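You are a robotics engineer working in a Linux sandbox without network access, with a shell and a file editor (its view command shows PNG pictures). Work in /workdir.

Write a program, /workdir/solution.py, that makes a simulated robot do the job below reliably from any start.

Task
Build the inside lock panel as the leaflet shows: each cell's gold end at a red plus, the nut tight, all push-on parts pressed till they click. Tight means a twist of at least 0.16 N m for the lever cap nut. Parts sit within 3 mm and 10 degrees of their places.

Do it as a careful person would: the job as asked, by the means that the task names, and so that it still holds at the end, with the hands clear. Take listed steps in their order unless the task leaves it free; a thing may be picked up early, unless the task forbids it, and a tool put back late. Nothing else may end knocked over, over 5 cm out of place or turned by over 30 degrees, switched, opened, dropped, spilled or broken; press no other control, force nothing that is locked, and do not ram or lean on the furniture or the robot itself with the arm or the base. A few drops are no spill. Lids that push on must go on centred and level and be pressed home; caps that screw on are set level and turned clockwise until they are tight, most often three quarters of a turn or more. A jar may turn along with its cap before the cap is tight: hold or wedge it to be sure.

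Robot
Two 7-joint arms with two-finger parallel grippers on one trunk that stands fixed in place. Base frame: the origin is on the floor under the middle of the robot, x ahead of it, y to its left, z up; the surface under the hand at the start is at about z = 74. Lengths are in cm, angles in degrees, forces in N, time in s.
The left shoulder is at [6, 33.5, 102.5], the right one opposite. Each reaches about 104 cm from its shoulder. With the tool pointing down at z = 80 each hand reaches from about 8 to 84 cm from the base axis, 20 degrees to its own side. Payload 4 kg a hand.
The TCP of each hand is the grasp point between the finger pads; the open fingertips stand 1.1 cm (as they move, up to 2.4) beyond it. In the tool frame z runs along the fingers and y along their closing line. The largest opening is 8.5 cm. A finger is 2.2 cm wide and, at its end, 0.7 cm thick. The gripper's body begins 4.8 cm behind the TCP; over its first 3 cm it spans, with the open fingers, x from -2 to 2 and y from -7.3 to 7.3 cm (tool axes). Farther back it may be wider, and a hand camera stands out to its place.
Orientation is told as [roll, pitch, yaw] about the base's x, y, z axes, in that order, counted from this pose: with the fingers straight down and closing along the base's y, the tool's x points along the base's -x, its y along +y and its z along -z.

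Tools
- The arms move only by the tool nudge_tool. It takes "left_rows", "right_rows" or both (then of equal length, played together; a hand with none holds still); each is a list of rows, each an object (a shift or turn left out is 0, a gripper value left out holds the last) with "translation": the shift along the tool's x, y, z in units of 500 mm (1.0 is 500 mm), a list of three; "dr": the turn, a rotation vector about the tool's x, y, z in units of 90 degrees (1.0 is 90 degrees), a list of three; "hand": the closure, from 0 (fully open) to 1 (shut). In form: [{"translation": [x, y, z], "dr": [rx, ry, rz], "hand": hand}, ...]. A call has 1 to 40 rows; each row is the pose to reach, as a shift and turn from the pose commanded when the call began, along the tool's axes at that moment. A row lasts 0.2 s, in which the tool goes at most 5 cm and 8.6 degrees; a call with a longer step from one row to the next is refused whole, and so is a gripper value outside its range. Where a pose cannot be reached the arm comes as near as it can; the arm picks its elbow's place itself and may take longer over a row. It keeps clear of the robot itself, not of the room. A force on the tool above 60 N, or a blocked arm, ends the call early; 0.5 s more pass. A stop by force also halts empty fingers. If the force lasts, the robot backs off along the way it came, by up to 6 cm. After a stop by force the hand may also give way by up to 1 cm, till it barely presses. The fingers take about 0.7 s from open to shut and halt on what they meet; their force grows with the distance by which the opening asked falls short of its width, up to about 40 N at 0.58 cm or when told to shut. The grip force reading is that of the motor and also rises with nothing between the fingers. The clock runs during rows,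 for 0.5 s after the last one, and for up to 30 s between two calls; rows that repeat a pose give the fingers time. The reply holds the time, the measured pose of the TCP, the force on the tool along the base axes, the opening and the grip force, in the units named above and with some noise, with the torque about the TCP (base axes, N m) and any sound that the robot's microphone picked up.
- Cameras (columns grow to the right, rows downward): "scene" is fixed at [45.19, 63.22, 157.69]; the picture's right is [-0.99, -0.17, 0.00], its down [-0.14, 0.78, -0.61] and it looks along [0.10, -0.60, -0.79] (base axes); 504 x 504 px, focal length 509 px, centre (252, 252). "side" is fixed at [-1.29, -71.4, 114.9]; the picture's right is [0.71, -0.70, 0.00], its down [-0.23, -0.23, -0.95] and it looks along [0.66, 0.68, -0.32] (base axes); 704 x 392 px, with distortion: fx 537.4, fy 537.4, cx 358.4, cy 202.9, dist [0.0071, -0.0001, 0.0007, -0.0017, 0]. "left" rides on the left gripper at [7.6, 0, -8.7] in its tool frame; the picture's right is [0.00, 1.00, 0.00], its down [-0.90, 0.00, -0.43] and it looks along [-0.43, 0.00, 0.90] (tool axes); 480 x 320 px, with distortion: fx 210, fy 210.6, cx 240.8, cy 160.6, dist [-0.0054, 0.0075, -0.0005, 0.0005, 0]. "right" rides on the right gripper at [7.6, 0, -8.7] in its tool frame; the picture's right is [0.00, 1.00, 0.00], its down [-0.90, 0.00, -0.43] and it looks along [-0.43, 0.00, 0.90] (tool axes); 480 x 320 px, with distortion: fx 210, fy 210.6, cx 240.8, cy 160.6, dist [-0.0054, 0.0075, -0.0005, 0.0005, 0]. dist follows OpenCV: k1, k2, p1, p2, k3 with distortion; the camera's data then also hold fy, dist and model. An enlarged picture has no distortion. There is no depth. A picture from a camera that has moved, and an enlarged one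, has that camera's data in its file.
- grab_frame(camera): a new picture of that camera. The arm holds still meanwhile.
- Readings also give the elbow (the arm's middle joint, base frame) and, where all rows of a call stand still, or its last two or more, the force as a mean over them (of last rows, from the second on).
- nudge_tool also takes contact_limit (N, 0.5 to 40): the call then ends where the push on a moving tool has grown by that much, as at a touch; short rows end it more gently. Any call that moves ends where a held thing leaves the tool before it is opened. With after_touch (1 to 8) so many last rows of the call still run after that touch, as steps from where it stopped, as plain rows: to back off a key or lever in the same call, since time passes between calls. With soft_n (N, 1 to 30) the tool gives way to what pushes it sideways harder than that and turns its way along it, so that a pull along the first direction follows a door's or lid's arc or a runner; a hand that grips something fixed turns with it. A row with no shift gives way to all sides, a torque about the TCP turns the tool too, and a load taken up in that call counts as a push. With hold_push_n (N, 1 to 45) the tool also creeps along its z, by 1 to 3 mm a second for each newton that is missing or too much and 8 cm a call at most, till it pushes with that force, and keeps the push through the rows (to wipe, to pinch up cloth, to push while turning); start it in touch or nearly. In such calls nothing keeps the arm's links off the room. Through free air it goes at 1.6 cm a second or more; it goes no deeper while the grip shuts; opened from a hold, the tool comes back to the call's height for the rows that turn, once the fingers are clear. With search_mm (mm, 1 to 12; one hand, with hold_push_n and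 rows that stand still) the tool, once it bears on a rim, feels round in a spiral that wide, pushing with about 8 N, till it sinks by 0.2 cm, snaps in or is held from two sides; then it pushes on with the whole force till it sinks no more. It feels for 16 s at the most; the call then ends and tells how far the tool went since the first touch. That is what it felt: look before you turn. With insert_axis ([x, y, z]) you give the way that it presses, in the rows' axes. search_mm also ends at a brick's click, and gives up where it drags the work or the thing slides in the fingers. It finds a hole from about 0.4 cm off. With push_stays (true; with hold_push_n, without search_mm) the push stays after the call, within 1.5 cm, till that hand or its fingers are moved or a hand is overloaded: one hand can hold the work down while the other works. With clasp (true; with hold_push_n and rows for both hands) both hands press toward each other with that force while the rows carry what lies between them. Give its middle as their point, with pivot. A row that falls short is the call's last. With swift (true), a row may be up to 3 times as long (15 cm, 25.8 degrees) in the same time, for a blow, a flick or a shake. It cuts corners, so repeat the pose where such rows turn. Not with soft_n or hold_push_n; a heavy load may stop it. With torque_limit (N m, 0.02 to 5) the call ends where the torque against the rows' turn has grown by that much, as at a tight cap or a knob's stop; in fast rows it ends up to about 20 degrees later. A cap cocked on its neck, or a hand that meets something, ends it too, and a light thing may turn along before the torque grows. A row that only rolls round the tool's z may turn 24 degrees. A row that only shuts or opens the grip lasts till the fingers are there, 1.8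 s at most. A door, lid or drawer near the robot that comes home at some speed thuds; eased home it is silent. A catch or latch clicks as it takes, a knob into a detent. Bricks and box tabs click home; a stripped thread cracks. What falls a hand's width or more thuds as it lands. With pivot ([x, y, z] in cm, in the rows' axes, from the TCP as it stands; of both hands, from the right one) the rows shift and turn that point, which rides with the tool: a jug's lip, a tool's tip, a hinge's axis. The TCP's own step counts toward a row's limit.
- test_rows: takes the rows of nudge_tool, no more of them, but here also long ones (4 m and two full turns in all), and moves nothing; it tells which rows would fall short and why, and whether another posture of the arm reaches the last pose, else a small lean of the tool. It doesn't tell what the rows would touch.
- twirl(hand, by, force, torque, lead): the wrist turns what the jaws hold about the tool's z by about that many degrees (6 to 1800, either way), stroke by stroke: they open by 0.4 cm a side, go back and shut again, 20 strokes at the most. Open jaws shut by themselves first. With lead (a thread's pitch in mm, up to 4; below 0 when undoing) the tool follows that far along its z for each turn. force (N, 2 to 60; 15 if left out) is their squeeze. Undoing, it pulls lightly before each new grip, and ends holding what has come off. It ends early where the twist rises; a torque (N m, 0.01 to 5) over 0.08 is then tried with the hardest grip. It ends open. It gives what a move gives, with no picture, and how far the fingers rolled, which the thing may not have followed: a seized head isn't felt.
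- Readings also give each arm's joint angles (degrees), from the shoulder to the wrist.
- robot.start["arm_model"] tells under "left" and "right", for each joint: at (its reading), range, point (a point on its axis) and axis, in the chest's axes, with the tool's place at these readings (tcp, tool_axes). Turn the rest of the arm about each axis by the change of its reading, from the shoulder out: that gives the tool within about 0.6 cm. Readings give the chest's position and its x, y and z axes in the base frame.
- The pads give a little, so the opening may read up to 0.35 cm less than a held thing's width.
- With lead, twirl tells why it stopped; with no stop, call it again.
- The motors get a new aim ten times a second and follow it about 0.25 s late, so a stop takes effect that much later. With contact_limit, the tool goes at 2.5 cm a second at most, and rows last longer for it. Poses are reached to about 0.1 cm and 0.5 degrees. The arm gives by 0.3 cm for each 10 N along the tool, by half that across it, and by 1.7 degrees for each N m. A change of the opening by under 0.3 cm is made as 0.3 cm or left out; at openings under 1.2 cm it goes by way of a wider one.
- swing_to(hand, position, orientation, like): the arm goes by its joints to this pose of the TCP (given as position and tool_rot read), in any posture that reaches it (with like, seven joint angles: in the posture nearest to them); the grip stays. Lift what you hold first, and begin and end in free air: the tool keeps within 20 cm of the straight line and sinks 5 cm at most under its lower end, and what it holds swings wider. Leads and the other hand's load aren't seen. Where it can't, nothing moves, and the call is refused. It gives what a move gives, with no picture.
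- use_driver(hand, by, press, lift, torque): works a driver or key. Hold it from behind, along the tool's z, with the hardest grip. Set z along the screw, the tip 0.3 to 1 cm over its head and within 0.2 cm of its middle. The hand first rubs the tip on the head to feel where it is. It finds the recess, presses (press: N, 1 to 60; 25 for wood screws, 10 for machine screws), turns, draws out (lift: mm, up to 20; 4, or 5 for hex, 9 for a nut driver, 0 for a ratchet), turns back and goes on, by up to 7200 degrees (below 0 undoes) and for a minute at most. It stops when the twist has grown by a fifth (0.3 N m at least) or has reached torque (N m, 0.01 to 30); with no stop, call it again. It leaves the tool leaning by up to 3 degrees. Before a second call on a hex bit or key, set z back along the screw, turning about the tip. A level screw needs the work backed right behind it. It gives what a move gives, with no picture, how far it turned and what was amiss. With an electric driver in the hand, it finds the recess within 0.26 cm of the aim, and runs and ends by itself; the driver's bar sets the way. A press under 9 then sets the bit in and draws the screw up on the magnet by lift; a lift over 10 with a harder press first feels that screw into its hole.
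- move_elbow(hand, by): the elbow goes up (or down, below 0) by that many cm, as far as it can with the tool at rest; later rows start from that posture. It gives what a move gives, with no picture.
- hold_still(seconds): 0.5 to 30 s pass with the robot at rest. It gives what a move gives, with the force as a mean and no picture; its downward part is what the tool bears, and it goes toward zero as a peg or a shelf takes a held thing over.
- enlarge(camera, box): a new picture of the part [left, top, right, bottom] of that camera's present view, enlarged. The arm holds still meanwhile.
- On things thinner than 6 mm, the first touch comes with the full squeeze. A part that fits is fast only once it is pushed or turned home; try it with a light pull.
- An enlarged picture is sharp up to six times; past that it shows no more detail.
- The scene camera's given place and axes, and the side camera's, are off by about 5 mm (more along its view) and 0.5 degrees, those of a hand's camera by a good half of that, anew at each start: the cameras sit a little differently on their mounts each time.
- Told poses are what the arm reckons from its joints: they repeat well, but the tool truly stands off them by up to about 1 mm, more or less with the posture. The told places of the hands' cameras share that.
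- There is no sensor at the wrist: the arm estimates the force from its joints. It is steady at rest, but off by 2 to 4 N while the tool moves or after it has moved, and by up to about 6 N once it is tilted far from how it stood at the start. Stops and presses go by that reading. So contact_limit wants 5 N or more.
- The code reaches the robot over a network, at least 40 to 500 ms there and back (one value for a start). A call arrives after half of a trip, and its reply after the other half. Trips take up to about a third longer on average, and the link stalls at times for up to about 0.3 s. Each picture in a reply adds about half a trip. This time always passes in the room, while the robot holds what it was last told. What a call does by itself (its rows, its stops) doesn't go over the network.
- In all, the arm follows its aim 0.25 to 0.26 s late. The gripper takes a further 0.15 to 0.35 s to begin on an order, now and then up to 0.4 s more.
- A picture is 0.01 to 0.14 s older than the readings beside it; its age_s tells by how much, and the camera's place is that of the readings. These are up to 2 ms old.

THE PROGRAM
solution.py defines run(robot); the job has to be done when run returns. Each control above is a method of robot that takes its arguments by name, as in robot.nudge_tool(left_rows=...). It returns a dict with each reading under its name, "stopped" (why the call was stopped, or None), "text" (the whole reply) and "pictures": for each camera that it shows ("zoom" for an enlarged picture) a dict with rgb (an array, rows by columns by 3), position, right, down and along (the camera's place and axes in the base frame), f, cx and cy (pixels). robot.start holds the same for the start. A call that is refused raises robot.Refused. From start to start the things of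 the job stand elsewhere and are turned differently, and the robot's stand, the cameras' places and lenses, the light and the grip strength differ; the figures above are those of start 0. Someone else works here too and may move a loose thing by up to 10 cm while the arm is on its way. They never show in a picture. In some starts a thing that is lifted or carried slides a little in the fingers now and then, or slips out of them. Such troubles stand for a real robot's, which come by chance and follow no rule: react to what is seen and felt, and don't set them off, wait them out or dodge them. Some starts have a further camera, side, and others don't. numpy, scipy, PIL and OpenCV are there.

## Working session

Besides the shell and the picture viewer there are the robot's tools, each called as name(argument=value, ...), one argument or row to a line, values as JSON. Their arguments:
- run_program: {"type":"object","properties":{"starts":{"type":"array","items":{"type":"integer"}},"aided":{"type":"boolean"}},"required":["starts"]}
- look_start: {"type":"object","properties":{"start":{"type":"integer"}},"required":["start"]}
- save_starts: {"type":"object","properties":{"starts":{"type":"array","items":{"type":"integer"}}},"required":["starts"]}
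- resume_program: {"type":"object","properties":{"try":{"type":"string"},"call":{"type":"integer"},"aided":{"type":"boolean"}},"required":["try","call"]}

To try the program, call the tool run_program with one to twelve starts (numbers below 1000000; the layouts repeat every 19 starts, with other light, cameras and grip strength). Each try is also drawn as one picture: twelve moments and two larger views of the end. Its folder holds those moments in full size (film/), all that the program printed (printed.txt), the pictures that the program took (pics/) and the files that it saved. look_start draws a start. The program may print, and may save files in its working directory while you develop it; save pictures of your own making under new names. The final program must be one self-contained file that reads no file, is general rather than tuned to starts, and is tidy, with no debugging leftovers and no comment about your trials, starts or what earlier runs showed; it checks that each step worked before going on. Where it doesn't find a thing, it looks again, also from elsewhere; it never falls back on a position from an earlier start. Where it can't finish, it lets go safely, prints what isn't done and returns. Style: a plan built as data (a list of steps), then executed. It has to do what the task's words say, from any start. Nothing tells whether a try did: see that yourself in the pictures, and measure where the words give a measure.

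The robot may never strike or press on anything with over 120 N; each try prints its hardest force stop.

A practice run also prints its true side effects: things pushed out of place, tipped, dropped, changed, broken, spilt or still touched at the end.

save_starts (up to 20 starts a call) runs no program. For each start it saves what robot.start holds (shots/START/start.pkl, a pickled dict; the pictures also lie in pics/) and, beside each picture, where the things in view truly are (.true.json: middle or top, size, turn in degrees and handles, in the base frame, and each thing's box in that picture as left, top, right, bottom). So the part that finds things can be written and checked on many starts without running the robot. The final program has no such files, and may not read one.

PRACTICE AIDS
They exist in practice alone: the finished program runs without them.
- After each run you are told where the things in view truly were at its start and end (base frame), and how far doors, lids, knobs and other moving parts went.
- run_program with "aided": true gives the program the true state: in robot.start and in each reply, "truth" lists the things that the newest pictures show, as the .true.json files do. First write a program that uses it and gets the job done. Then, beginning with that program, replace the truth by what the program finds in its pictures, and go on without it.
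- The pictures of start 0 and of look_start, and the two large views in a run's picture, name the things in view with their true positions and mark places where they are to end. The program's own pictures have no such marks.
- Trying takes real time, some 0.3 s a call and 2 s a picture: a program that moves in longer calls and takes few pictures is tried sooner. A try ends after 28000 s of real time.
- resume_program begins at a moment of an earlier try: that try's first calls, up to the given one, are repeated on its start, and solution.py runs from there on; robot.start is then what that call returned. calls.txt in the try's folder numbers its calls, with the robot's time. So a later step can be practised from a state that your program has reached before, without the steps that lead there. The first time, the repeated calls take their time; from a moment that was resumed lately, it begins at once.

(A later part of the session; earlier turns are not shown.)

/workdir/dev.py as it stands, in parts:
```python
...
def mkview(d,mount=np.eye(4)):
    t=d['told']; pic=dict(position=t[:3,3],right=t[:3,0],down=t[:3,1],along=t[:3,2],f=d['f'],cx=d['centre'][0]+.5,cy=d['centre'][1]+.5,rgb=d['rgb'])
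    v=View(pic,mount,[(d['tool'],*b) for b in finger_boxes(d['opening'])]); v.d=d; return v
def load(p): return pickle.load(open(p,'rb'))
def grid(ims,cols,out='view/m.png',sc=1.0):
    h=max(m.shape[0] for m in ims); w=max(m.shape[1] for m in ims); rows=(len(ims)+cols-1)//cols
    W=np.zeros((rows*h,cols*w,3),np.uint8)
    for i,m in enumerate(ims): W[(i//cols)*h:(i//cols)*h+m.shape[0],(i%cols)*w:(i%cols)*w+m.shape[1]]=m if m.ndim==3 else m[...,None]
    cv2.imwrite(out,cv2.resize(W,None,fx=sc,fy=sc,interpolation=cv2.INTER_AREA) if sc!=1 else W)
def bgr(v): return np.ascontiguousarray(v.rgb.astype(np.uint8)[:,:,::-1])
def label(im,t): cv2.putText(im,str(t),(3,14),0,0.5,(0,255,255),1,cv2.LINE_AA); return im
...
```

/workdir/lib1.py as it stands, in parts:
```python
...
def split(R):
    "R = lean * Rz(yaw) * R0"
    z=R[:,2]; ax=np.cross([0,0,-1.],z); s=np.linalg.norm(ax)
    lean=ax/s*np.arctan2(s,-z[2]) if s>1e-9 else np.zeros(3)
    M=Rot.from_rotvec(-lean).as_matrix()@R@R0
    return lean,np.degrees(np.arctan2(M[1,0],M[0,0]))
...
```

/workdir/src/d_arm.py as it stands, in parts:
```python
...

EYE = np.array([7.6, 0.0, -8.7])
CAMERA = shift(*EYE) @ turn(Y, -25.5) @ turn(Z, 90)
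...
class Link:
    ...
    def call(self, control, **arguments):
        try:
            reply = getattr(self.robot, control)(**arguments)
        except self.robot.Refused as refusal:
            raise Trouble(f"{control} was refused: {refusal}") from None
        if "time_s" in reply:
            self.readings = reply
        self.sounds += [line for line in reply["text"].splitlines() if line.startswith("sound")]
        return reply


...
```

```bash
cd /workdir; cat src/e_chart.py dev.py harness.py ch0.py vw.py mk.sh
```

```text
# ---------------------------------------------------------------- the table from above

# Log ratios (red to green, blue to green) of each colour, once the table's own colour is divided out.
HUES = {"green": (-0.7, -0.7), "orange": (0.7, -1.05), "gold": (0.5, -0.95), "brown": (0.65, -0.5),
        "red": (1.2, -0.25), "blue": (-0.35, 0.5)}


def table_colour(rgb):
    """The colour of the light blue table top in a picture."""
    pixels = rgb[::4, ::4].reshape(-1, 3) + 1.0
    red, green, blue = np.log(pixels).T
    plain = (green > np.log(50)) & (blue - green < 0.4) & (blue - green > -0.1) & (green - red < 0.55)
    if plain.sum() < 50:
        return np.median(pixels, axis=0)
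    blueness = (blue - red)[plain]
    return np.median(pixels[plain][blueness > np.percentile(blueness, 88) - 0.12], axis=0)


def likeness(colour, relative):
    """How far colours relative to the table's are the named one, from 0 to 1; "other" is all that is not table."""
    red, green, blue = np.moveaxis(np.log((relative + 0.04) / 1.04), -1, 0)
    if colour == "dark":
        return np.clip((-0.15 - blue) / 0.5, 0, 1)
    if colour == "other":
        off = np.maximum(np.hypot(red - green, blue - green) / 0.2, np.maximum(red / 0.45, -green / 1.1))
        return np.clip(3 * off - 1.3, 0, 1)
    a, b = np.array(HUES[colour]) / np.dot(HUES[colour], HUES[colour])
    along, across = a * (red - green) + b * (blue - green), a * (blue - green) - b * (red - green)
    return np.clip((along - 1.5 * np.abs(across) - 0.2) / 0.3, 0, 1)


def colours_agree(kind, T, view):
    """The least share of any colour's probes that show it."""
    shares = [1.0]
    for colour, points in kind.probes.items():
        points = apply(T, points)
        points = points[view.shows(points)]
        if len(points):
            seen = view.colours(view.project(points)[None]) / table_colour(view.rgb)
            shares.append(likeness(colour, seen).mean())
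    return min(shares)


def yaws(kind, step):
    return [turn(Z, yaw) for yaw in np.arange(0, kind.period or 1, step)]


def disc(radius):
    return cv2.getStructuringElement(cv2.MORPH_ELLIPSE, (2 * round(radius) + 1,) * 2)


class Chart:
    """A plan view round a frame on the table, in colours relative to the table's own."""

    def __init__(self, frame, half_size, scale):
        self.frame, self.scale = frame, scale
        self.half = np.array(half_size) * scale
        self.x, self.y = np.meshgrid(np.arange(-self.half[0], self.half[0] + 1) / scale,
                                     np.arange(self.half[1], -self.half[1] - 1, -1) / scale)
        self.colour = np.ones(self.x.shape + (3,), np.float32)
        self.slant = np.full(self.x.shape, np.inf)

    def view(self):
        x, y, z = self.frame[:3, :3].T
        return View(dict(position=self.frame[:3, 3] + 1000 * z, right=x, down=-y, along=-z, f=1000 * self.scale,
                         cx=self.half[0] + 0.5, cy=self.half[1] + 0.5, rgb=160 * np.minimum(self.colour, 2)), np.eye(4))

    def pixels(self, points):
        return self.half + apply(inverse(self.frame), points)[..., :2] * (self.scale, -self.scale)

    def at(self, values, points):
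        col, row = np.clip(np.round(self.pixels(points)).astype(int), 0, 2 * self.half).T
        return values[row, col]

    def near(self, point, radius):
        x, y, _ = apply(inverse(self.frame), point)
        return np.hypot(self.x - x, self.y - y) < radius

    def footprint(self, shape, T, margin):
        mask = np.zeros(self.x.shape, np.uint8)
        for solid in shape.solids or shape.marks:
            cv2.fillConvexPoly(mask, cv2.convexHull(np.round(self.pixels(apply(T, solid))).astype(np.int32)), 1)
        return cv2.dilate(mask, disc(margin * self.scale)) > 0

    def add(self, view, fresh=False):
        """Draw in what this view shows more from above than earlier ones; a fresh one prevails anyhow."""
        points = apply(self.frame, np.stack([self.x, self.y, np.full_like(self.x, 0.7)], -1))
        slant = np.linalg.norm((points - view.eye)[..., :2], axis=-1) / (view.eye[2] - points[..., 2])
        use = (slant < np.maximum(self.slant, 0.6 * fresh)) & (slant < 1.3)
        use[use] = view.shows(points[use])
        colours = view.colours(view.project(points))
        self.colour[use], self.slant[use] = colours[use] / table_colour(view.rgb), slant[use]

    def candidates(self, kind, allowed):
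        """Poses in which a thing of this kind may lie, with their scores, best first."""
        view = self.view()
        edges = [cv2.GaussianBlur(m, (0, 0), 0.8) for m in edge_maps(view, 1)]
        clues = {colour: cv2.blur(likeness(colour, self.colour).astype(np.float32), (3, 3)) for colour in kind.probes}
        size = np.linalg.norm(np.ptp(kind.shape.corners, axis=0))
        poses = [self.frame @ yaw @ rest for rest, _ in kind.rests for yaw in yaws(kind, min(15, 70 / size))]
        best, which = np.zeros(self.x.shape, np.float32), np.zeros(self.x.shape, int)
        for i, T in enumerate(poses):
            _, uv, normals = edges_of(kind.shape, T, view)
            score = slid_sum([edges[b] for b in direction_bins(normals)], uv, self.half) / len(uv)
            for colour, points in kind.probes.items():
                score *= 0.1 + slid_sum([clues[colour]] * len(points), view.project(apply(T, points)), self.half) / len(points)
            which[score > best] = i
            best = np.maximum(best, score)
        best *= allowed
        found = []
        while len(found) < 6 and best.max() > 0:
            spot = np.unravel_index(best.argmax(), best.shape)
            T = shift(*self.frame[:3, :3] @ (self.x[spot], self.y[spot], 0.0)) @ poses[which[spot]]
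            found.append((float(best[spot]), T))
            best[self.near(T[:3, 3], 1.3)] = 0
        return found


class Table(Chart):
    """The chart round the panel, and how high things stand on it."""

    def __init__(self, panel):
        super().__init__(panel, (32, 66), 8)
        self.fixed = np.zeros(self.x.shape, np.float32)
        for (x0, x1), (y0, y1), height in PANEL_BLOCKS:
            self.fixed[(self.x > x0) & (self.x < x1) & (self.y > y0) & (self.y < y1)] = height
        self.tall = np.zeros_like(self.fixed)
        self.open = self.fixed == 0

    def things(self):
        return likeness("other", self.colour) > 0.5

    def find_borders(self):
        """Tell the wide stretches that are not table: the floor in front, and the tall things at the back."""
        things = (self.things() & (self.fixed == 0)).astype(np.uint8)
        wide = cv2.morphologyEx(cv2.morphologyEx(things, cv2.MORPH_CLOSE, disc(3)), cv2.MORPH_OPEN, disc(4.5 * self.scale))
        wide = cv2.dilate(wide, disc(2 * self.scale)) & things | wide
        self.open = (wide == 0) & (self.fixed == 0) & (np.abs(self.y) < 63)
        back = cv2.dilate(wide * ((self.x > 12) & (np.abs(self.y) < 62)), disc(0.6 * self.scale))
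        self.tall = np.minimum(3.5 * cv2.distanceTransform(back, cv2.DIST_L2, 5) / self.scale, 28)

    def free_spots(self, radius, middle):
        """A few places with this much bare table round them, the nearest to `middle` first."""
        bare = (self.open & ~self.things()).astype(np.uint8)
        room = cv2.distanceTransform(bare, cv2.DIST_L2, 5) / self.scale
        x, y, _ = apply(inverse(self.frame), middle)
        worth = np.where(room > radius, 4 * np.minimum(room, radius + 5) - np.hypot(self.x - x, self.y - y), -np.inf)
        spots = []
        while len(spots) < 7 and worth.max() > -np.inf:
            spot = np.unravel_index(worth.argmax(), worth.shape)
            spots.append(self.frame @ shift(self.x[spot], self.y[spot]))
            worth[self.near(spots[-1][:3, 3], 9)] = -np.inf
        return spots
import pickle,glob,os,time,sys
for _f in sorted(glob.glob('/workdir/src/[a-z]_*.py')): exec(compile(open(_f).read(),_f,'exec'))
def mkview(d,mount=np.eye(4)):
    t=d['told']; pic=dict(position=t[:3,3],right=t[:3,0],down=t[:3,1],along=t[:3,2],f=d['f'],cx=d['centre'][0]+.5,cy=d['centre'][1]+.5,rgb=d['rgb'])
    v=View(pic,mount,[(d['tool'],*b) for b in finger_boxes(d['opening'])]); v.d=d; return v
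def load(p): return pickle.load(open(p,'rb'))
def grid(ims,cols,out='view/m.png',sc=1.0):
    h=max(m.shape[0] for m in ims); w=max(m.shape[1] for m in ims); rows=(len(ims)+cols-1)//cols
    W=np.zeros((rows*h,cols*w,3),np.uint8)
    for i,m in enumerate(ims): W[(i//cols)*h:(i//cols)*h+m.shape[0],(i%cols)*w:(i%cols)*w+m.shape[1]]=m if m.ndim==3 else m[...,None]
    cv2.imwrite(out,cv2.resize(W,None,fx=sc,fy=sc,interpolation=cv2.INTER_AREA) if sc!=1 else W)
def bgr(v): return np.ascontiguousarray(v.rgb.astype(np.uint8)[:,:,::-1])
def label(im,t): cv2.putText(im,str(t),(3,14),0,0.5,(0,255,255),1,cv2.LINE_AA); return im
def draw(view,shape,T,im=None):
    im=bgr(view) if im is None else im
    p,f,n,w,o=match_edges(shape,T,view,3.0); uv=view.project(apply(T,p))
    for q,ww,oo in zip(uv,w,o): cv2.circle(im,tuple(np.round(q*8).astype(int)),7,(0,255,0) if ww>.2 and abs(oo)<1.5 else (0,0,255),-1,cv2.LINE_AA,3)
    return im
import pickle
NAMES={'large trim ring':LARGE_RING,'medium trim ring':MEDIUM_RING,'small trim ring':SMALL_RING,'paddle lever':LEVER,'battery cell':CELL,'lever cap nut':NUT,'turn piece':TURN_PIECE,'privacy button':BUTTON,'lamp lens':LENS,'radio module':MODULE,'cell bay cover':COVER}
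ROUND=(LARGE_RING,MEDIUM_RING,SMALL_RING,NUT,LENS,BUTTON)
np.set_printoptions(precision=2,suppress=True,linewidth=200)
def truth_pose(t):
    k=NAMES[t['name']]; c=t['centre']; y=t['yaw']; B=shift(c[0],c[1],74)
    if k is MODULE: return shift(c[0],c[1],74.5)@turn(Z,y+90)@turn(X,-90)@shift(z=-1.4)
    if k is CELL: return shift(c[0],c[1],74.71 if c[2]<74.75 else c[2])@turn(Z,y+90)
    if k is LEVER: return B@turn(Z,y+90)@shift(x=4.35)
    return B@turn(Z,y+(-90 if k is COVER else 90))
def v6(T): return np.r_[T[:3,3],rotvec(T)]
class H:
    def __init__(s,robot):
        for n in('left','right'):
            if n not in robot.start['pictures']: robot.start['pictures'][n]=robot.grab_frame(camera=n)['pictures'][n]
        s.link=Link(robot); s.L,s.R=Arm(s.link,'left'),Arm(s.link,'right'); s.views=[]; s.truth={}; s.note(); s.logf=open('log.txt','w')
        call=s.link.call
        def logged(control,**a):
            r=call(control,**a); s.note()
            extra=[l for l in r['text'].splitlines() if not l.startswith(('time_s','left_','right_','chest','stops so far')) and 'joints allow' not in l]
            s.extra=[l.split(': the force on the tool changed')[0][:300] for l in extra if control!='enlarge']
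            if s.extra: print(r.get('time_s'),control,s.extra,file=s.logf,flush=True)
            return r
        s.link.call=logged
    def note(s):
        for t in s.link.readings.get('truth',[]): s.truth[t['name'],tuple(np.round(t['centre']))]=t
    def keep(s,tag,arm,v,**kw):
        s.views.append(dict(tag=tag,arm=arm.name,told=v.told,f=v.f,centre=v.centre,rgb=v.rgb.astype(np.uint8),tool=arm.pose,opening=arm.opening,mount=arm.mount,**kw)); return v
    def save(s): pickle.dump(dict(views=s.views,panel={a.name:getattr(a,'panel',None) for a in(s.L,s.R)}),open('data.pkl','wb'))
    def park(s,a):
        if distance(a.pose,shift(32,a.side*52,104))>1: s.travel(a,tool_pose((32,a.side*52,104),a.side*110))
    def travel(s,a,T):
        if distance(a.pose,T)<14 and np.linalg.norm(rotvec(inverse(a.pose)@T))<50 and min(a.pose[2,3],T[2,3])>84: a.move(T); return
        if a.pose[2,3]<89: a.move(shift(z=90-a.pose[2,3])@a.pose)
        a.swing(shift(z=max(0,89-T[2,3]))@T)
        if T[2,3]<89: a.move(T)
    def settle(s,a,T):
        for i in range(3):
            if distance(a.pose,T)<0.025 and np.linalg.norm(rotvec(inverse(a.pose)@T))<0.3: break
            a.move(T)
    def use(s,a):
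        s.park(s.L if a is s.R else s.R)
        if hasattr(a,'panel'): return
        pan=np.array(next(t for t in s.truth.values() if t['name'].startswith('inside'))['centre']); pan[2]=74; vs=[]
        for y,yaw,side in ((-9,90,0),(9,90,22),(9,180,0),(-9,180,-22),(-9,270,0),(9,270,22)):
            t=pan+(0,y,3); T=next(a.viewpoints(t,24,[a.side*(yaw+k) for k in(0,-15,15)],np.cross(Z,a.outward(t))*side*a.side),None)
            if T is not None: s.travel(a,T); vs.append(s.keep('calib',a,a.look([t+(x,y,0) for x in(-4,4) for y in(-7,7)],0.2)))
        a.panel,a.mount=calibrate(panel_shape([-1,1,-1,1]),shift(*pan),vs)
        print(a.name,v6(inverse(shift(*pan))@a.panel),v6(a.mount))
    def find(s,kind,n=0):
        return [truth_pose(t) for t in s.truth.values() if NAMES.get(t['name']) is kind][n]
    def grasps(s,kind):
        return [shift(z=kind.tips)@turn(Z,kind.across+y)@DOWN@shift(z=-tip_length(kind.width)) for y in (range(0,360,30) if kind in ROUND else (0,180))]
    def measure(s,a,kind,P,tag='part'):
        v=s.keep(tag,a,a.look(apply(P,np.vstack(kind.shape.solids+kind.shape.marks)),1.2),kind=kind.name)
        P=refine(kind.shape,search(kind.shape,[P],v,0.8)[0],[v],(.3,.3,0,0,0,0 if kind in ROUND else 4)); s.views[-1]['P']=P
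        return P,agreement(kind.shape,P,[v])
    def pick(s,a,kind,P,G=None,seats=None,room=1.2):
        P=shift(z=a.panel[2,3]-74)@P; G0=G
        for attempt in range(3):
            G=G0 if G0 is not None else max(s.grasps(kind),key=lambda G:min(a.ease(P@G),max(a.ease(S@G) for S in seats) if seats else 1)-abs(a.posture(P@G)[1][6])/900)
            a.grip(min(8.5,kind.width+room)); s.travel(a,shift(z=8)@P@G)
            P,ag=s.measure(a,kind,P); T=P@G
            if ag>0.5:
                a.move(shift(z=2.6)@T); s.settle(a,shift(z=2.6)@T); st=a.move(T,0.4,contact_limit=7)
                Q,ag2=s.measure(a,kind,P,'low')
                if ag2>0.5: break
            print('gone',ag); s.travel(a,shift(z=16)@T); a.picture([0,0,480,320])
            ts=[t for t in s.link.readings['truth'] if NAMES.get(t['name']) is kind]; P=shift(z=a.panel[2,3]-74)@min(map(truth_pose,ts),key=lambda Q:distance(P,Q))
        a.grip(0); held=inverse(a.pose)@Q
        print(kind.name,'ag',round(ag,2),round(ag2,2),(Q-P)[:3,3],'stop',st,'open',a.opening,'at',v6(inverse(T)@a.pose)[:3])
        a.move(shift(z=6)@a.pose)
        return s.inhand(a,kind,held)
    def inhand(s,a,kind,held):
        P=a.pose@held
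        v=s.keep('hand',a,a.look(apply(P,np.vstack(kind.shape.solids+kind.shape.marks)),0.7),kind=kind.name)
        F=a.pose@shift(*held[:3,3]); seed=search(kind.shape,[P],v,0.5,(F[:3,0],F[:3,1]))
        Q=refine(kind.shape,P,[v],(.3,.3,.05,.5,2,0 if kind in ROUND else 3),F,seed); s.views[-1]['P']=Q
        Q2=refine(kind.shape,Q,[v],(.3,.3,.5,.5,2,0 if kind in ROUND else 3),F)
        print('   hand',v6(inverse(F)@Q@inverse(P)@F),'free',v6(inverse(F)@Q2@inverse(P)@F)[:3],'y',round((inverse(a.pose)@Q)[1,3],2),'ag',round(agreement(kind.shape,Q,[v]),2))
        return inverse(a.pose)@Q
    def z(s,a,held): return round((inverse(a.panel)@a.pose@held)[2,3],2)
    def say(s,what,a,held): print('   ',what,'z',s.z(a,held),'F',a.reading('force'),s.extra or '')
    def push(s,a,n,rows=6,**o): return a.nudge([{}]*rows,hold_push_n=n,**o)
    def lower(s,a,kind,held,S,clear=1.8):
        S=a.panel@S
        if kind in ROUND: S=max((S@turn(Z,y) for y in range(0,360,15)),key=lambda S:-abs(a.posture(S@inverse(held))[1][6]))
        s.travel(a,shift(z=5)@S@inverse(held)); held=s.inhand(a,kind,held); T=S@inverse(held)
        a.move(shift(z=clear)@T,1,contact_limit=8); s.settle(a,shift(z=clear)@T)
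        a.move(T,0.15,contact_limit=6); s.say('lowered',a,held); return held,T
    def press(s,a,S,opening,top,forces=(10,20,30,42)):
        tip=shift(z=tip_length(opening)); a.move(shift(z=top+1.5)@a.pose); a.grip(opening)
        T=tool_pose(apply(a.panel@S,(0,0,top)),lean_and_yaw(a.pose)[1])@inverse(tip)
        s.settle(a,shift(z=1.3)@T); a.move(shift(z=-0.5)@T,0.15,contact_limit=6); s.say('touch',a,tip)
        for n in forces: s.push(a,n); s.say(f'push {n}',a,tip)
        a.move(shift(z=2.2)@a.pose); a.move(shift(z=-0.5)@T,0.15,contact_limit=6); s.say('touch',a,tip)
        a.move(shift(z=6)@a.pose)
    def tr(s,*names):
        print('    truth',[(t['name'][:9],t['centre'],t['tilt'],t['foot_top_z']) for t in s.link.readings['truth'] if t['name'] in names+('inside panel shell',)])
    def after(s,a,S,r=4): a.grip(8.5); s.keep('after',a,a.look(apply(a.panel@S,(0,0,0.5)),r))
    def recall(s,run):
        d=pickle.load(open(f'/workdir/runs/{run}/data.pkl','rb'))
        for a in(s.L,s.R):
            if d['panel'][a.name] is not None: a.panel=d['panel'][a.name]; a.mount=[v for v in d['views'] if v['arm']==a.name][-1]['mount']
        s.link.robot.start.setdefault('pictures',{})
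    def see(s): s.link.call('grab_frame',camera='scene')
from dev import *
exec(open('harness.py').read())
cal=load('cal.pkl'); RUNS=sorted({k[0] for k in cal})
def chart(run):
    d=load(f'runs/{run}/data.pkl'); C=Table(cal[run,'right'][0])
    for v in d['views']:
        if v['tag']=='survey': C.add(mkview(v,cal[run,v['arm']][1]))
    C.find_borders()
    return C,d
def show(C): return np.ascontiguousarray(np.clip(C.colour*(120,150,180),0,255).astype(np.uint8)[:,:,::-1])
if __name__=='__main__':
    ims=[]; res={}
    for run in RUNS:
        C,d=chart(run); im=show(C); im[C.things()]//=2; im[C.things(),2]+=100; im[~C.open,1]//=2; im[C.tall>3.5,0]=255; ims.append(label(im,run))
        for k in dict.fromkeys(NAMES.values()):
            t=time.time(); cs=C.candidates(k,C.open); dt=time.time()-t
            tr=[truth_pose(t) for t in d['truth'] if NAMES.get(t['name']) is k]
            ok=[any(distance(T,P)<1.3 and (k.period==0 or abs(wrap((np.linalg.norm(rotvec(inverse(T)@P)))*360/k.period))<25*360/k.period) for P in tr) for _,T in cs]
            good=[s for (s,_),o in zip(cs,ok) if o]; bad=[s for (s,_),o in zip(cs,ok) if not o]
            res.setdefault(k.name,[]).append(f"{100*(good[len(tr)-1] if len(good)>=len(tr) else 0):.0f}/{100*max(bad+[0]):.0f}")
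            if run==RUNS[-1]: print(k.name,round(dt,1),' '.join(res[k.name]))
    grid(ims,6,sc=0.6)
from dev import *
run=sys.argv[1]; tags=sys.argv[2].split(','); d=load(run+'/data.pkl'); K={k.name:k for k in list(globals().values()) if isinstance(k,Kind)}
ims=[]
for v in d['views']:
    if v['tag'] in tags:
        w=mkview(v,v['mount']); ims.append(label(draw(w,K[v['kind']].shape,v['P']) if 'P' in v else bgr(w),v['tag']))
a,b=(int(x) for x in sys.argv[4].split(':')) if len(sys.argv)>4 else (0,99)
grid(ims[a:b],4,sc=float(sys.argv[3]) if len(sys.argv)>3 else 0.7)
cat src/[a-d]_*.py harness.py exp.py > solution.py
```

View /workdir/start0/pics/000_scene.png

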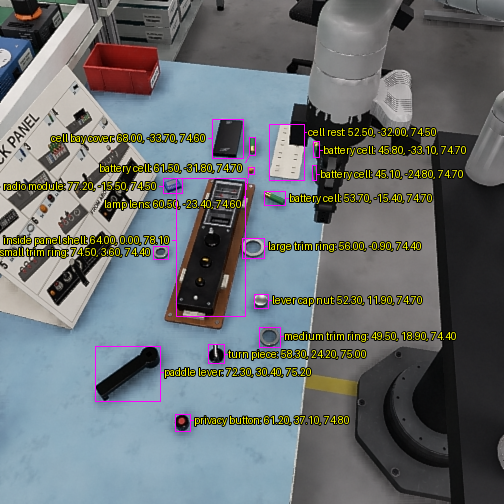

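```bash
cd /workdir; cat collect.py; cat pan1.py | head -60; ls shots; ls view; cat show_truth.py; python -c "
import json
for t in json.load(open('shots/0/pics/000_scene.true.json')) if False else []: print(t)
"; ls shots/0 shots/0/*
```

```text
import pickle
def run(robot):
    link=Link(robot); L,R=Arm(link,'left'),Arm(link,'right'); out={'views':[],'log':[]}
    def keep(tag,arm,v,**kw):
        out['views'].append(dict(tag=tag,arm=arm.name,told=v.told,f=v.f,centre=v.centre,rgb=v.rgb.astype(np.uint8),tool=arm.pose,opening=arm.opening,joints=arm.reading('joint angles'),**kw))
        for t in link.readings.get('truth',[]): truth[t['name'],tuple(np.round(t['centre']))]=t
    truth={(t['name'],tuple(np.round(t['centre']))):t for t in robot.start['truth']}
    def go(arm,T):
        if T is None: return False
        s=arm.move(T); e=distance(arm.pose,T)
        sp,b,r=arm.posture(arm.pose); j=arm.reading('joint angles')
        out['log'].append((arm.name,T,arm.pose,(sp,b,r),j,s))
        if e>0.5 or s: print(arm.name,np.round(T[:3,3],1),'err',round(e,2),round(sp,1),round(b),round(r*arm.side),j,s or '')
        return True
    park=lambda a: go(a,tool_pose((32,a.side*52,104),a.side*110))
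    for a in (L,R): go(a,shift(z=max(0,104-a.pose[2,3]))@a.pose)
    park(L)
    pan=np.array(next(t for t in truth.values() if t['name'].startswith('inside'))['centre']); pan[2]=74
    go(R,next(R.viewpoints(np.array([54,0,74.]),44,[-90]),None)); keep('first',R,R.picture([30,0,450,280]))
    for a in (R,L):
        for dx,ys in ((-11,(-50,-30,-10)),(11,(-10,-30,-50))):
            for dy in ys:
                t=pan+(dx,-a.side*dy,0)
                if go(a,next(a.viewpoints(t,38,[a.side*90]),None)): keep('survey',a,a.picture([100,0,380,187]),target=t)
        if a is L:
            go(a,tool_pose((pan[0]-2,pan[1]+4,101),20,(0,-25,0))); a.grip(0); keep('leaflet',a,a.look([[pan[0]+22,pan[1]+y,z] for y in(-22,24) for z in(75,98)])); a.grip(8.5)
        for y,yaw,side in ((-9,90,0),(9,90,22),(9,180,0),(-9,180,-22),(-9,270,0),(9,270,22)):
            t=pan+(0,y,3); lean=np.cross(Z,a.outward(t))*side*a.side
            if go(a,next(a.viewpoints(t,24,[a.side*(yaw+k) for k in(0,-15,15)],lean),None)):
                keep('calib',a,a.look([t+(x,y,0) for x in(-4,4) for y in(-7,7)],0.2))
        go(a,shift(z=max(0,92-a.pose[2,3]))@a.pose)
        for key,t in sorted(truth.items(),key=lambda k:k[0][1][1]):
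            c=np.array(t['centre'])
            if max(t['size'])>13 or t['size'][2]>4 or (c[1]>0)!=(a is L): continue
            now=lean_and_yaw(a.pose)[1]
            if not go(a,next(a.viewpoints(c,24,sorted(range(0,360,30),key=lambda y:abs(wrap(y-now)))),None)): continue
            r=max(max(t['size'])/2+2,5); keep('part',a,a.look(c,r),thing=t)
            if t['name']=='battery cell':
                o=[T for T in (tool_pose(c+(0,0,10),t['yaw']+k) for k in (90,270)) if a.ease(T)>0.1]
                if o: go(a,o[0]); keep('part2',a,a.look(c,3.5),thing=t)
        go(a,shift(z=max(0,103-a.pose[2,3]))@a.pose); park(a)
    out['truth']=list(truth.values()); out['start']={k:v for k,v in robot.start.items() if k!='pictures'}
    out['full']={k:{kk:vv for kk,vv in p.items() if kk!='rgb'} for k,p in robot.start['pictures'].items()}
    pickle.dump(out,open('data.pkl','wb'))
from pan0 import *
import json
np.set_printoptions(precision=2,suppress=True,linewidth=200)
p=dict(P); 
if os.path.exists('pan.json'): p.update(json.load(open('pan.json')))
SETS=[s for s in sets() if s[3]]
marks=['plus','minus','screws','blade','pin','led']
st=[]
for name,arm,T0,vs in SETS:
    g=groups(p); S=union(g,marks); T,M=calibrate(S,T0,vs)
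    for v in vs: v.pose=v.told@M
    ag=np.array([agreement(S,T,[v]) for v in vs])
    if ag.min()<0.3: print('bad',name,arm,ag); continue
    st.append([name,arm,T0,vs,np.r_[(inverse(T0)@T)[:3,3],rotvec(inverse(T0)@T),M[:3,3],rotvec(M)]])
keys=list(p); nk=len(keys)
def loops(p): return [m for s in groups(p).values() for m in s.marks]
names=[k for k,s in groups(p).items() for m in s.marks]
spread=np.array((0.1,0.1,0.1,0.1,0.1,0.1)+(0.4,)*6)
for it,reach in enumerate((7,6,5,4,3,3,2.5,2.5)):
    L=loops(p); dL=[[(a-b)/0.01 for a,b in zip(loops({**p,k:p[k]+0.01}),L)] for k in keys]
    N=nk+12*len(st); H=np.zeros((N,N)); G=np.zeros(N); H[:nk,:nk]+=np.eye(nk)/0.3**2; res={n:[] for n in names}
    for si,(name,arm,T0,vs,v) in enumerate(st):
        idx=np.r_[0:nk,nk+12*si:nk+12*si+12]; H[idx[nk:],idx[nk:]]+=1/spread**2; G[idx[nk:]]-=v/spread**2
        for view in vs:
            view.pose=view.told@twist(v[6:]); T=T0@twist(v[:6])
            arr=[view.pose@inverse(view.told@twist(u[6:]))@T0@twist(u[:6]) for u in v+0.01*np.eye(12)]
            for li,m in enumerate(L):
                pts,found,nrm,w,off=match_edges(Shape(marks=[m]),T,view,reach)
                if not len(pts): continue
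                a=m; b=np.roll(m,-1,0); t=np.clip(((pts[:,None]-a)*(b-a)).sum(2)/((b-a)**2).sum(1),0,1)
                k=np.linalg.norm(a+t[...,None]*(b-a)-pts[:,None],axis=2).argmin(1); t=t[np.arange(len(k)),k][:,None]
                base=view.project(apply(T,pts)); J=np.zeros((len(pts),nk+12))
                for j in range(nk):
                    D=dL[j][li]
                    if np.any(D): J[:,j]=((view.project(apply(T,pts+0.01*((1-t)*D[k]+t*np.roll(D,-1,0)[k])))-base)*nrm).sum(1)/0.01
                for j in range(12): J[:,nk+j]=((view.project(apply(arr[j],pts))-base)*nrm).sum(1)/0.01
                w=w/(1+(off/(0.45*reach))**2)**2/4*(0.1 if names[li] in('board','shell','opening','socket') else 1)
                H[np.ix_(idx,idx)]+=J.T@(J*w[:,None]); G[idx]+=J.T@(w*off); res[names[li]].append(off)
    x=np.linalg.solve(H,G)
    for j,k in enumerate(keys): p[k]+=x[j]
    for si,s in enumerate(st): s[4]=s[4]+x[nk+12*si:nk+12*si+12]
print({k:round(v,3) for k,v in p.items()}); json.dump(p,open('pan.json','w'))
print({n:(round(float(np.median(np.abs(np.concatenate(r)))),2)) for n,r in res.items()})
V=np.array([s[4] for s in st])
for arm in('left','right'):
    m=np.array([s[1]==arm for s in st]); print(arm,m.sum(),V[m].mean(0),V[m].std(0))
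pickle.dump({(s[0],s[1]):(s[2]@twist(s[4][:6]),twist(s[4][6:])) for s in st},open('cal.pkl','wb'))
0
1
10
11
12
13
14
15
16
17
18
2
3
4
5
6
7
8
9
m.png
m2.png
import json,pickle,glob
for s in range(19):
    d=pickle.load(open(f'shots/{s}/start.pkl','rb'))
    th={}
    for f in glob.glob(f'shots/{s}/pics/*.true.json'):
        for t in json.load(open(f))['things']:
            th[(t['name'],tuple(t['centre']))]=t
    print('---',s,list(d['pictures']),d['left_position'],d['right_position'],d['chest position'])
    print('; '.join(f"{k[0].replace('battery ','').replace(' trim ring','')} {k[1][0]},{k[1][1]},{k[1][2]} y{t['yaw']:.0f}"+(f" t{t['tilt']}" if t['tilt'] else '') for k,t in sorted(th.items())))
shots/0/start.pkl

shots/0:
pics
start.pkl

shots/0/pics:
000_left.json
000_left.png
000_left.true.json
000_right.json
000_right.png
000_right.true.json
000_scene.json
000_scene.png
000_scene.true.json
000_side.json
000_side.png
000_side.true.json
```

```bash
cd /workdir; python - <<'E'
import json,pickle,glob
for s in range(19):
    d=pickle.load(open(f'shots/{s}/start.pkl','rb'))
    th={}
    for f in glob.glob(f'shots/{s}/pics/*.true.json'):
        for t in json.load(open(f))['things']:
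            th[(t['name'],tuple(t['centre']))]=t
    print(s,'; '.join(f"{k[0].split()[-1]} {k[1][0]:.0f},{k[1][1]:.0f}"+(f",{k[1][2]}" if k[0]=='battery cell' and k[1][2]>74.75 else '')+f" y{t['yaw']:.0f}" for k,t in sorted(th.items()) if k[0] in('radio module','battery cell','inside panel shell','cell rest','paddle lever')))
print(th)
E
```

```text
0 cell 45,-25 y12; cell 46,-33 y-165; cell 54,-15 y-114; cell 62,-32 y9; rest 52,-32 y-90; shell 64,0 y-90; lever 72,30 y141; module 77,-16 y127
1 cell 41,-41,75.1 y87; cell 41,-18 y154; cell 54,-42 y39; cell 59,-33 y11; rest 46,-37 y-91; shell 59,-5 y-90; lever 64,20 y87; module 72,2 y-69
2 cell 40,-55 y53; cell 41,-31 y164; cell 42,-23 y-154; cell 46,-49,75.3 y90; rest 48,-42 y-90; shell 59,-10 y-90; lever 46,19 y0; module 46,6 y-128
3 cell 41,-31 y27; cell 42,-15 y119; cell 48,-8 y-32; cell 58,-34 y-80; rest 48,-27 y-90; shell 59,5 y-90; lever 74,42 y65; module 77,-20 y-7
4 cell 34,-40 y-178; cell 42,-17 y-55; cell 46,-44,75.3 y-107; cell 48,-32,75.0 y-87; rest 45,-41 y-78; shell 54,-5 y-90; lever 59,28 y1; module 65,-28 y118
5 cell 42,-37 y-11; cell 42,-29,75.0 y-100; cell 46,-23,75.3 y61; cell 56,-48 y12; rest 48,-32 y-90; shell 59,0 y-90; lever 46,43 y-95; module 50,-10 y-1
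6 cell 52,-30,75.3 y-90; cell 53,-9 y66; cell 53,-37,75.3 y178; cell 61,-45 y-179; rest 52,-32 y-90; shell 64,0 y-90; lever 71,36 y-138; module 49,-18 y8
7 cell 35,-40 y-152; cell 36,-30,75.0 y109; cell 39,-14 y-129; cell 43,-43,75.1 y166; rest 42,-33 y-89; shell 54,0 y-90; lever 57,44 y118; module 70,-5 y175
8 cell 39,-40 y-62; cell 41,-22,75.0 y-52; cell 48,-21 y23; cell 57,-18 y158; rest 36,-24 y-89; shell 49,5 y-90; lever 66,39 y175; module 36,16 y-10
9 cell 25,-16 y160; cell 28,-36 y23; cell 34,-9 y96; cell 42,-15 y-126; rest 32,-22 y-90; shell 44,10 y-90; lever 56,28 y15; module 27,4 y-108
10 cell 35,-37 y136; cell 41,-28 y-83; cell 43,-42,75.3 y169; cell 49,-36 y80; rest 42,-42 y-90; shell 54,-10 y-90; lever 60,16 y4; module 38,-22 y88
11 cell 40,-45 y-63; cell 40,-36 y71; cell 45,-28 y-172; cell 46,-56 y-90; rest 48,-42 y-90; shell 59,-10 y-90; lever 68,20 y18; module 47,-21 y-133
12 cell 43,-37 y-153; cell 47,-20 y43; cell 51,-40,75.3 y-99; cell 56,-25 y85; rest 52,-37 y-99; shell 59,-5 y-90; lever 72,28 y165; module 72,-13 y109
13 cell 52,-35,75.3 y-90; cell 58,-56 y-41; cell 60,-28 y31; cell 63,-38 y-107; rest 52,-37 y-90; shell 64,-5 y-90; lever 59,23 y146; module 44,-45 y-49
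14 cell 38,-33,75.3 y-81; cell 40,-42,75.3 y-90; cell 42,-20 y30; cell 51,-55 y-129; rest 40,-40 y-90; shell 54,-10 y-90; lever 63,9 y-166; module 66,-21 y78
15 cell 37,-29 y-178; cell 44,-24 y72; cell 50,-44,75.1 y-83; cell 51,-52 y95; rest 45,-41 y-79; shell 54,-5 y-90; lever 49,39 y145; module 66,-9 y-99
16 cell 37,-41 y-153; cell 38,-20 y150; cell 49,-48,75.0 y-102; cell 54,-36 y23; shell 54,-5 y-90; lever 61,33 y146; module 43,21 y13
17 cell 34,-33 y30; cell 36,-20 y15; cell 39,-2 y70; cell 49,-24,75.1 y-128; rest 44,-24 y-99; shell 54,10 y-90; lever 59,38 y-113; module 67,17 y-98
18 cell 27,-40 y51; cell 28,-32 y-2; cell 35,-22 y128; cell 37,-34,75.3 y-85; rest 37,-36 y-85; shell 44,0 y-90; lever 56,9 y142; module 29,-20 y149
{('large trim ring', (41.2, 32.0, 74.4)): {'name': 'large trim ring', 'centre': [41.2, 32.0, 74.4], 'size': [4.7, 4.7, 0.8], 'yaw': -65.0, 'tilt': 0, 'foot_top_z': [74.0, 74.8], 'box': [281, 40, 311, 72]}, ('medium trim ring', (29.6, 38.3, 74.4)): {'name': 'medium trim ring', 'centre': [29.6, 38.3, 74.4], 'size': [3.7, 3.7, 0.8], 'yaw': -155.0, 'tilt': 0, 'foot_top_z': [74.0, 74.8]}, ('small trim ring', (46.2, 38.5, 74.4)): {'name': 'small trim ring', 'centre': [46.2, 38.5, 74.4], 'size': [3.0, 3.0, 0.8], 'yaw': -82.0, 'tilt': 0, 'foot_top_z': [74.0, 74.8], 'box': [320, 79, 339, 98]}, ('paddle lever', (56.4, 8.8, 75.2)): {'name': 'paddle lever', 'centre': [56.4, 8.8, 75.2], 'size': [3.2, 11.9, 2.4], 'yaw': 142.0, 'tilt': 0, 'foot_top_z': [74.0, 76.4], 'box': [135, 122, 197, 169]}, ('battery cell', (35.0, -22.1, 74.7)): {'name': 'battery cell', 'centre': [35.0, -22.1, 74.7], 'size': [1.4, 5.0, 1.4], 'yaw': 128.0, 'tilt': 0, 'foot_top_z': [74.0, 75.4]}, ('battery cell', (37.1, -33.8, 75.3)): {'name': 'battery cell', 'centre': [37.1, -33.8, 75.3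], 'size': [1.4, 5.0, 1.4], 'yaw': -85.0, 'tilt': 0, 'foot_top_z': [74.6, 76.0]}, ('battery cell', (27.6, -32.0, 74.7)): {'name': 'battery cell', 'centre': [27.6, -32.0, 74.7], 'size': [1.4, 5.0, 1.4], 'yaw': -2.0, 'tilt': 0, 'foot_top_z': [74.0, 75.4]}, ('battery cell', (27.1, -40.1, 74.7)): {'name': 'battery cell', 'centre': [27.1, -40.1, 74.7], 'size': [1.4, 5.0, 1.4], 'yaw': 51.0, 'tilt': 0, 'foot_top_z': [74.0, 75.4]}, ('lever cap nut', (33.6, 23.0, 74.7)): {'name': 'lever cap nut', 'centre': [33.6, 23.0, 74.7], 'size': [2.6, 2.6, 1.4], 'yaw': -115.0, 'tilt': 0, 'foot_top_z': [74.0, 75.4], 'box': [232, 0, 250, 11]}, ('turn piece', (32.3, 3.7, 75.0)): {'name': 'turn piece', 'centre': [32.3, 3.7, 75.0], 'size': [2.8, 2.8, 2.1], 'yaw': 168.0, 'tilt': 0, 'foot_top_z': [74.0, 76.1]}, ('privacy button', (61.8, 18.7, 74.8)): {'name': 'privacy button', 'centre': [61.8, 18.7, 74.8], 'size': [2.3, 2.3, 1.6], 'yaw': 151.0, 'tilt': 0, 'foot_top_z': [74.0, 75.6], 'box': [214, 162, 226, 176]}, ('lamp lens', (27.6, -7.3, 74.6)): {'name': 'lamp lens', 'centre': [27.6, -7.3, 74.6], 'size': [1.4, 1.4, 1.3], 'yaw': -27.0, 'tilt': 0, 'foot_top_z': [74.0, 75.3]}, ('radio module', (28.6, -20.4, 74.5)): {'name': 'radio module', 'centre': [28.6, -20.4, 74.5], 'size': [1.0, 3.4, 2.8], 'yaw': 149.0, 'tilt': 90, 'foot_top_z': [74.0, 75.0]}, ('cell bay cover', (53.6, -39.4, 74.6)): {'name': 'cell bay cover', 'centre': [53.6, -39.4, 74.6], 'size': [12.8, 5.8, 1.3], 'yaw': 45.0, 'tilt': 0, 'foot_top_z': [74.0, 75.3]}, ('inside panel shell', (44.0, 0.0, 78.1)): {'name': 'inside panel shell', 'centre': [44.0, 0.0, 78.1], 'size': [33.5, 7.0, 6.6], 'yaw': -90.0, 'tilt': 0, 'foot_top_z': [74.8, 81.4], 'box': [-2, 50, 206, 100]}, ('cell rest', (37.3, -36.1, 74.5)): {'name': 'cell rest', 'centre': [37.3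, -36.1, 74.5], 'size': [19.0, 7.0, 1.0], 'yaw': -85.0, 'tilt': 0, 'foot_top_z': [74.0, 75.0]}}
```

```bash
cd /workdir; cat > /tmp/a.py <<'E'
from dev import *
cal=load('cal.pkl'); RUNS=sorted({k[0] for k in cal})
ims=[]
for run in RUNS[:6]:
    d=load(f'runs/{run}/data.pkl')
    for v in d['views']:
        if v['tag']=='part' and v['thing']['name']=='radio module': ims.append(label(bgr(mkview(v)),run))
d=load(f'runs/{RUNS[1]}/data.pkl')
for v in d['views']:
    if v['tag']=='calib' and v['arm']=='right': ims.append(bgr(mkview(v)))
grid(ims,4,sc=0.75)
print(ims[0].shape)
E
PYTHONPATH=. python /tmp/a.py
```

```text
Traceback (most recent call last):
  File "/tmp/a.py", line 1, in <module>
    from dev import *
  File "/workdir/dev.py", line 2, in <module>
    for _f in sorted(glob.glob('/workdir/src/[a-z]_*.py')): exec(compile(open(_f).read(),_f,'exec'))
                                                            ~~~~^^^^^^^^^^^^^^^^^^^^^^^^^^^^^^^^^^^^
  File "/workdir/src/a_geometry.py", line 8, in <module>
    import cv2
ModuleNotFoundError: No module named 'cv2'
```

View /workdir/view/m.png

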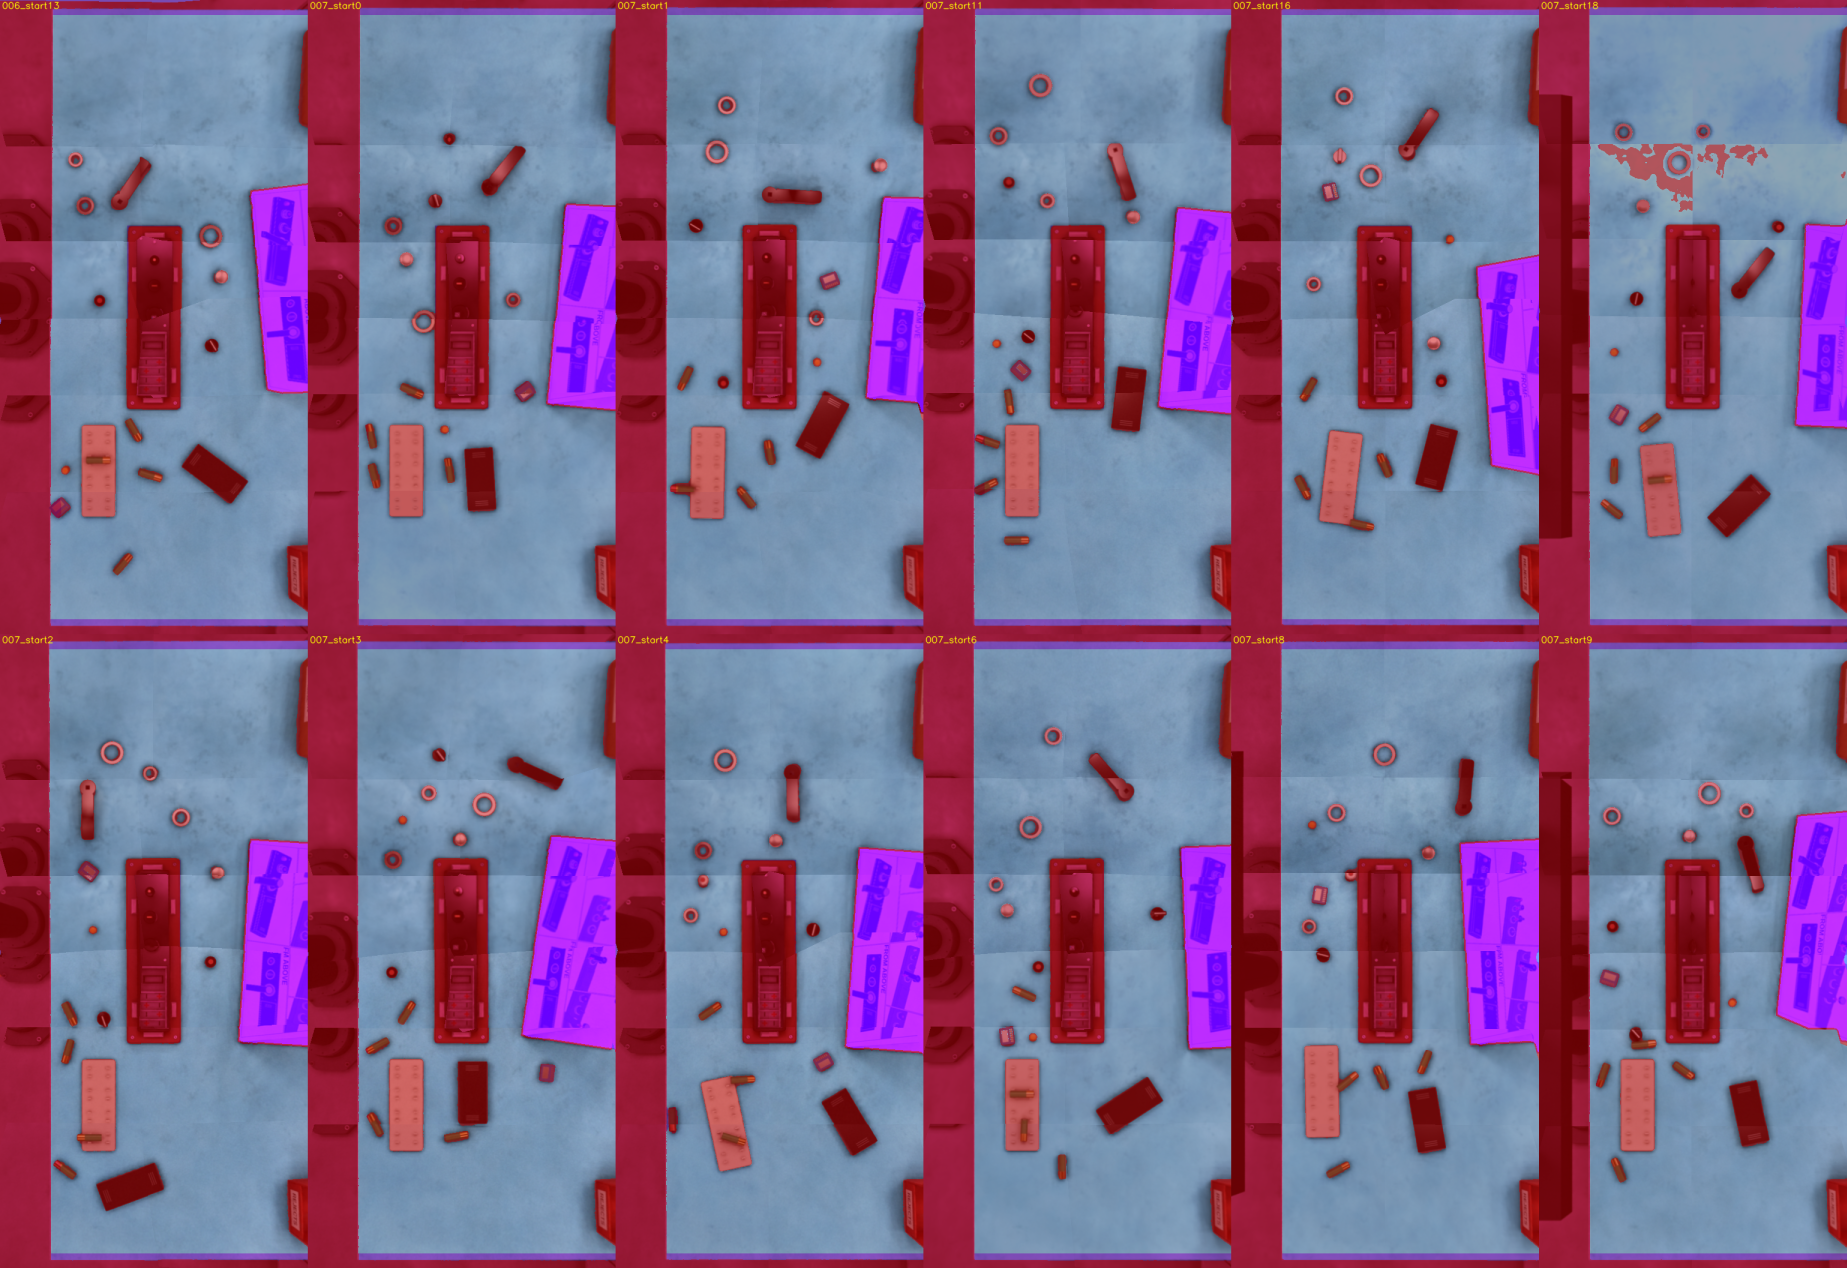

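```bash
cd /workdir; echo $PYTHONPATH; sed -i 's/^EYE = np.array/DOWN = turn(Y, 180)\nEYE = np.array/; s/line.startswith("sound")/line.startswith("heard")/' src/d_arm.py; cat > py <<'E'
#!/bin/sh
cd /workdir; PYTHONPATH=/workdir:$PYTHONPATH exec python "$@"
E
chmod +x py; ./py /tmp/a.py
```

```text
(320, 480, 3)
```

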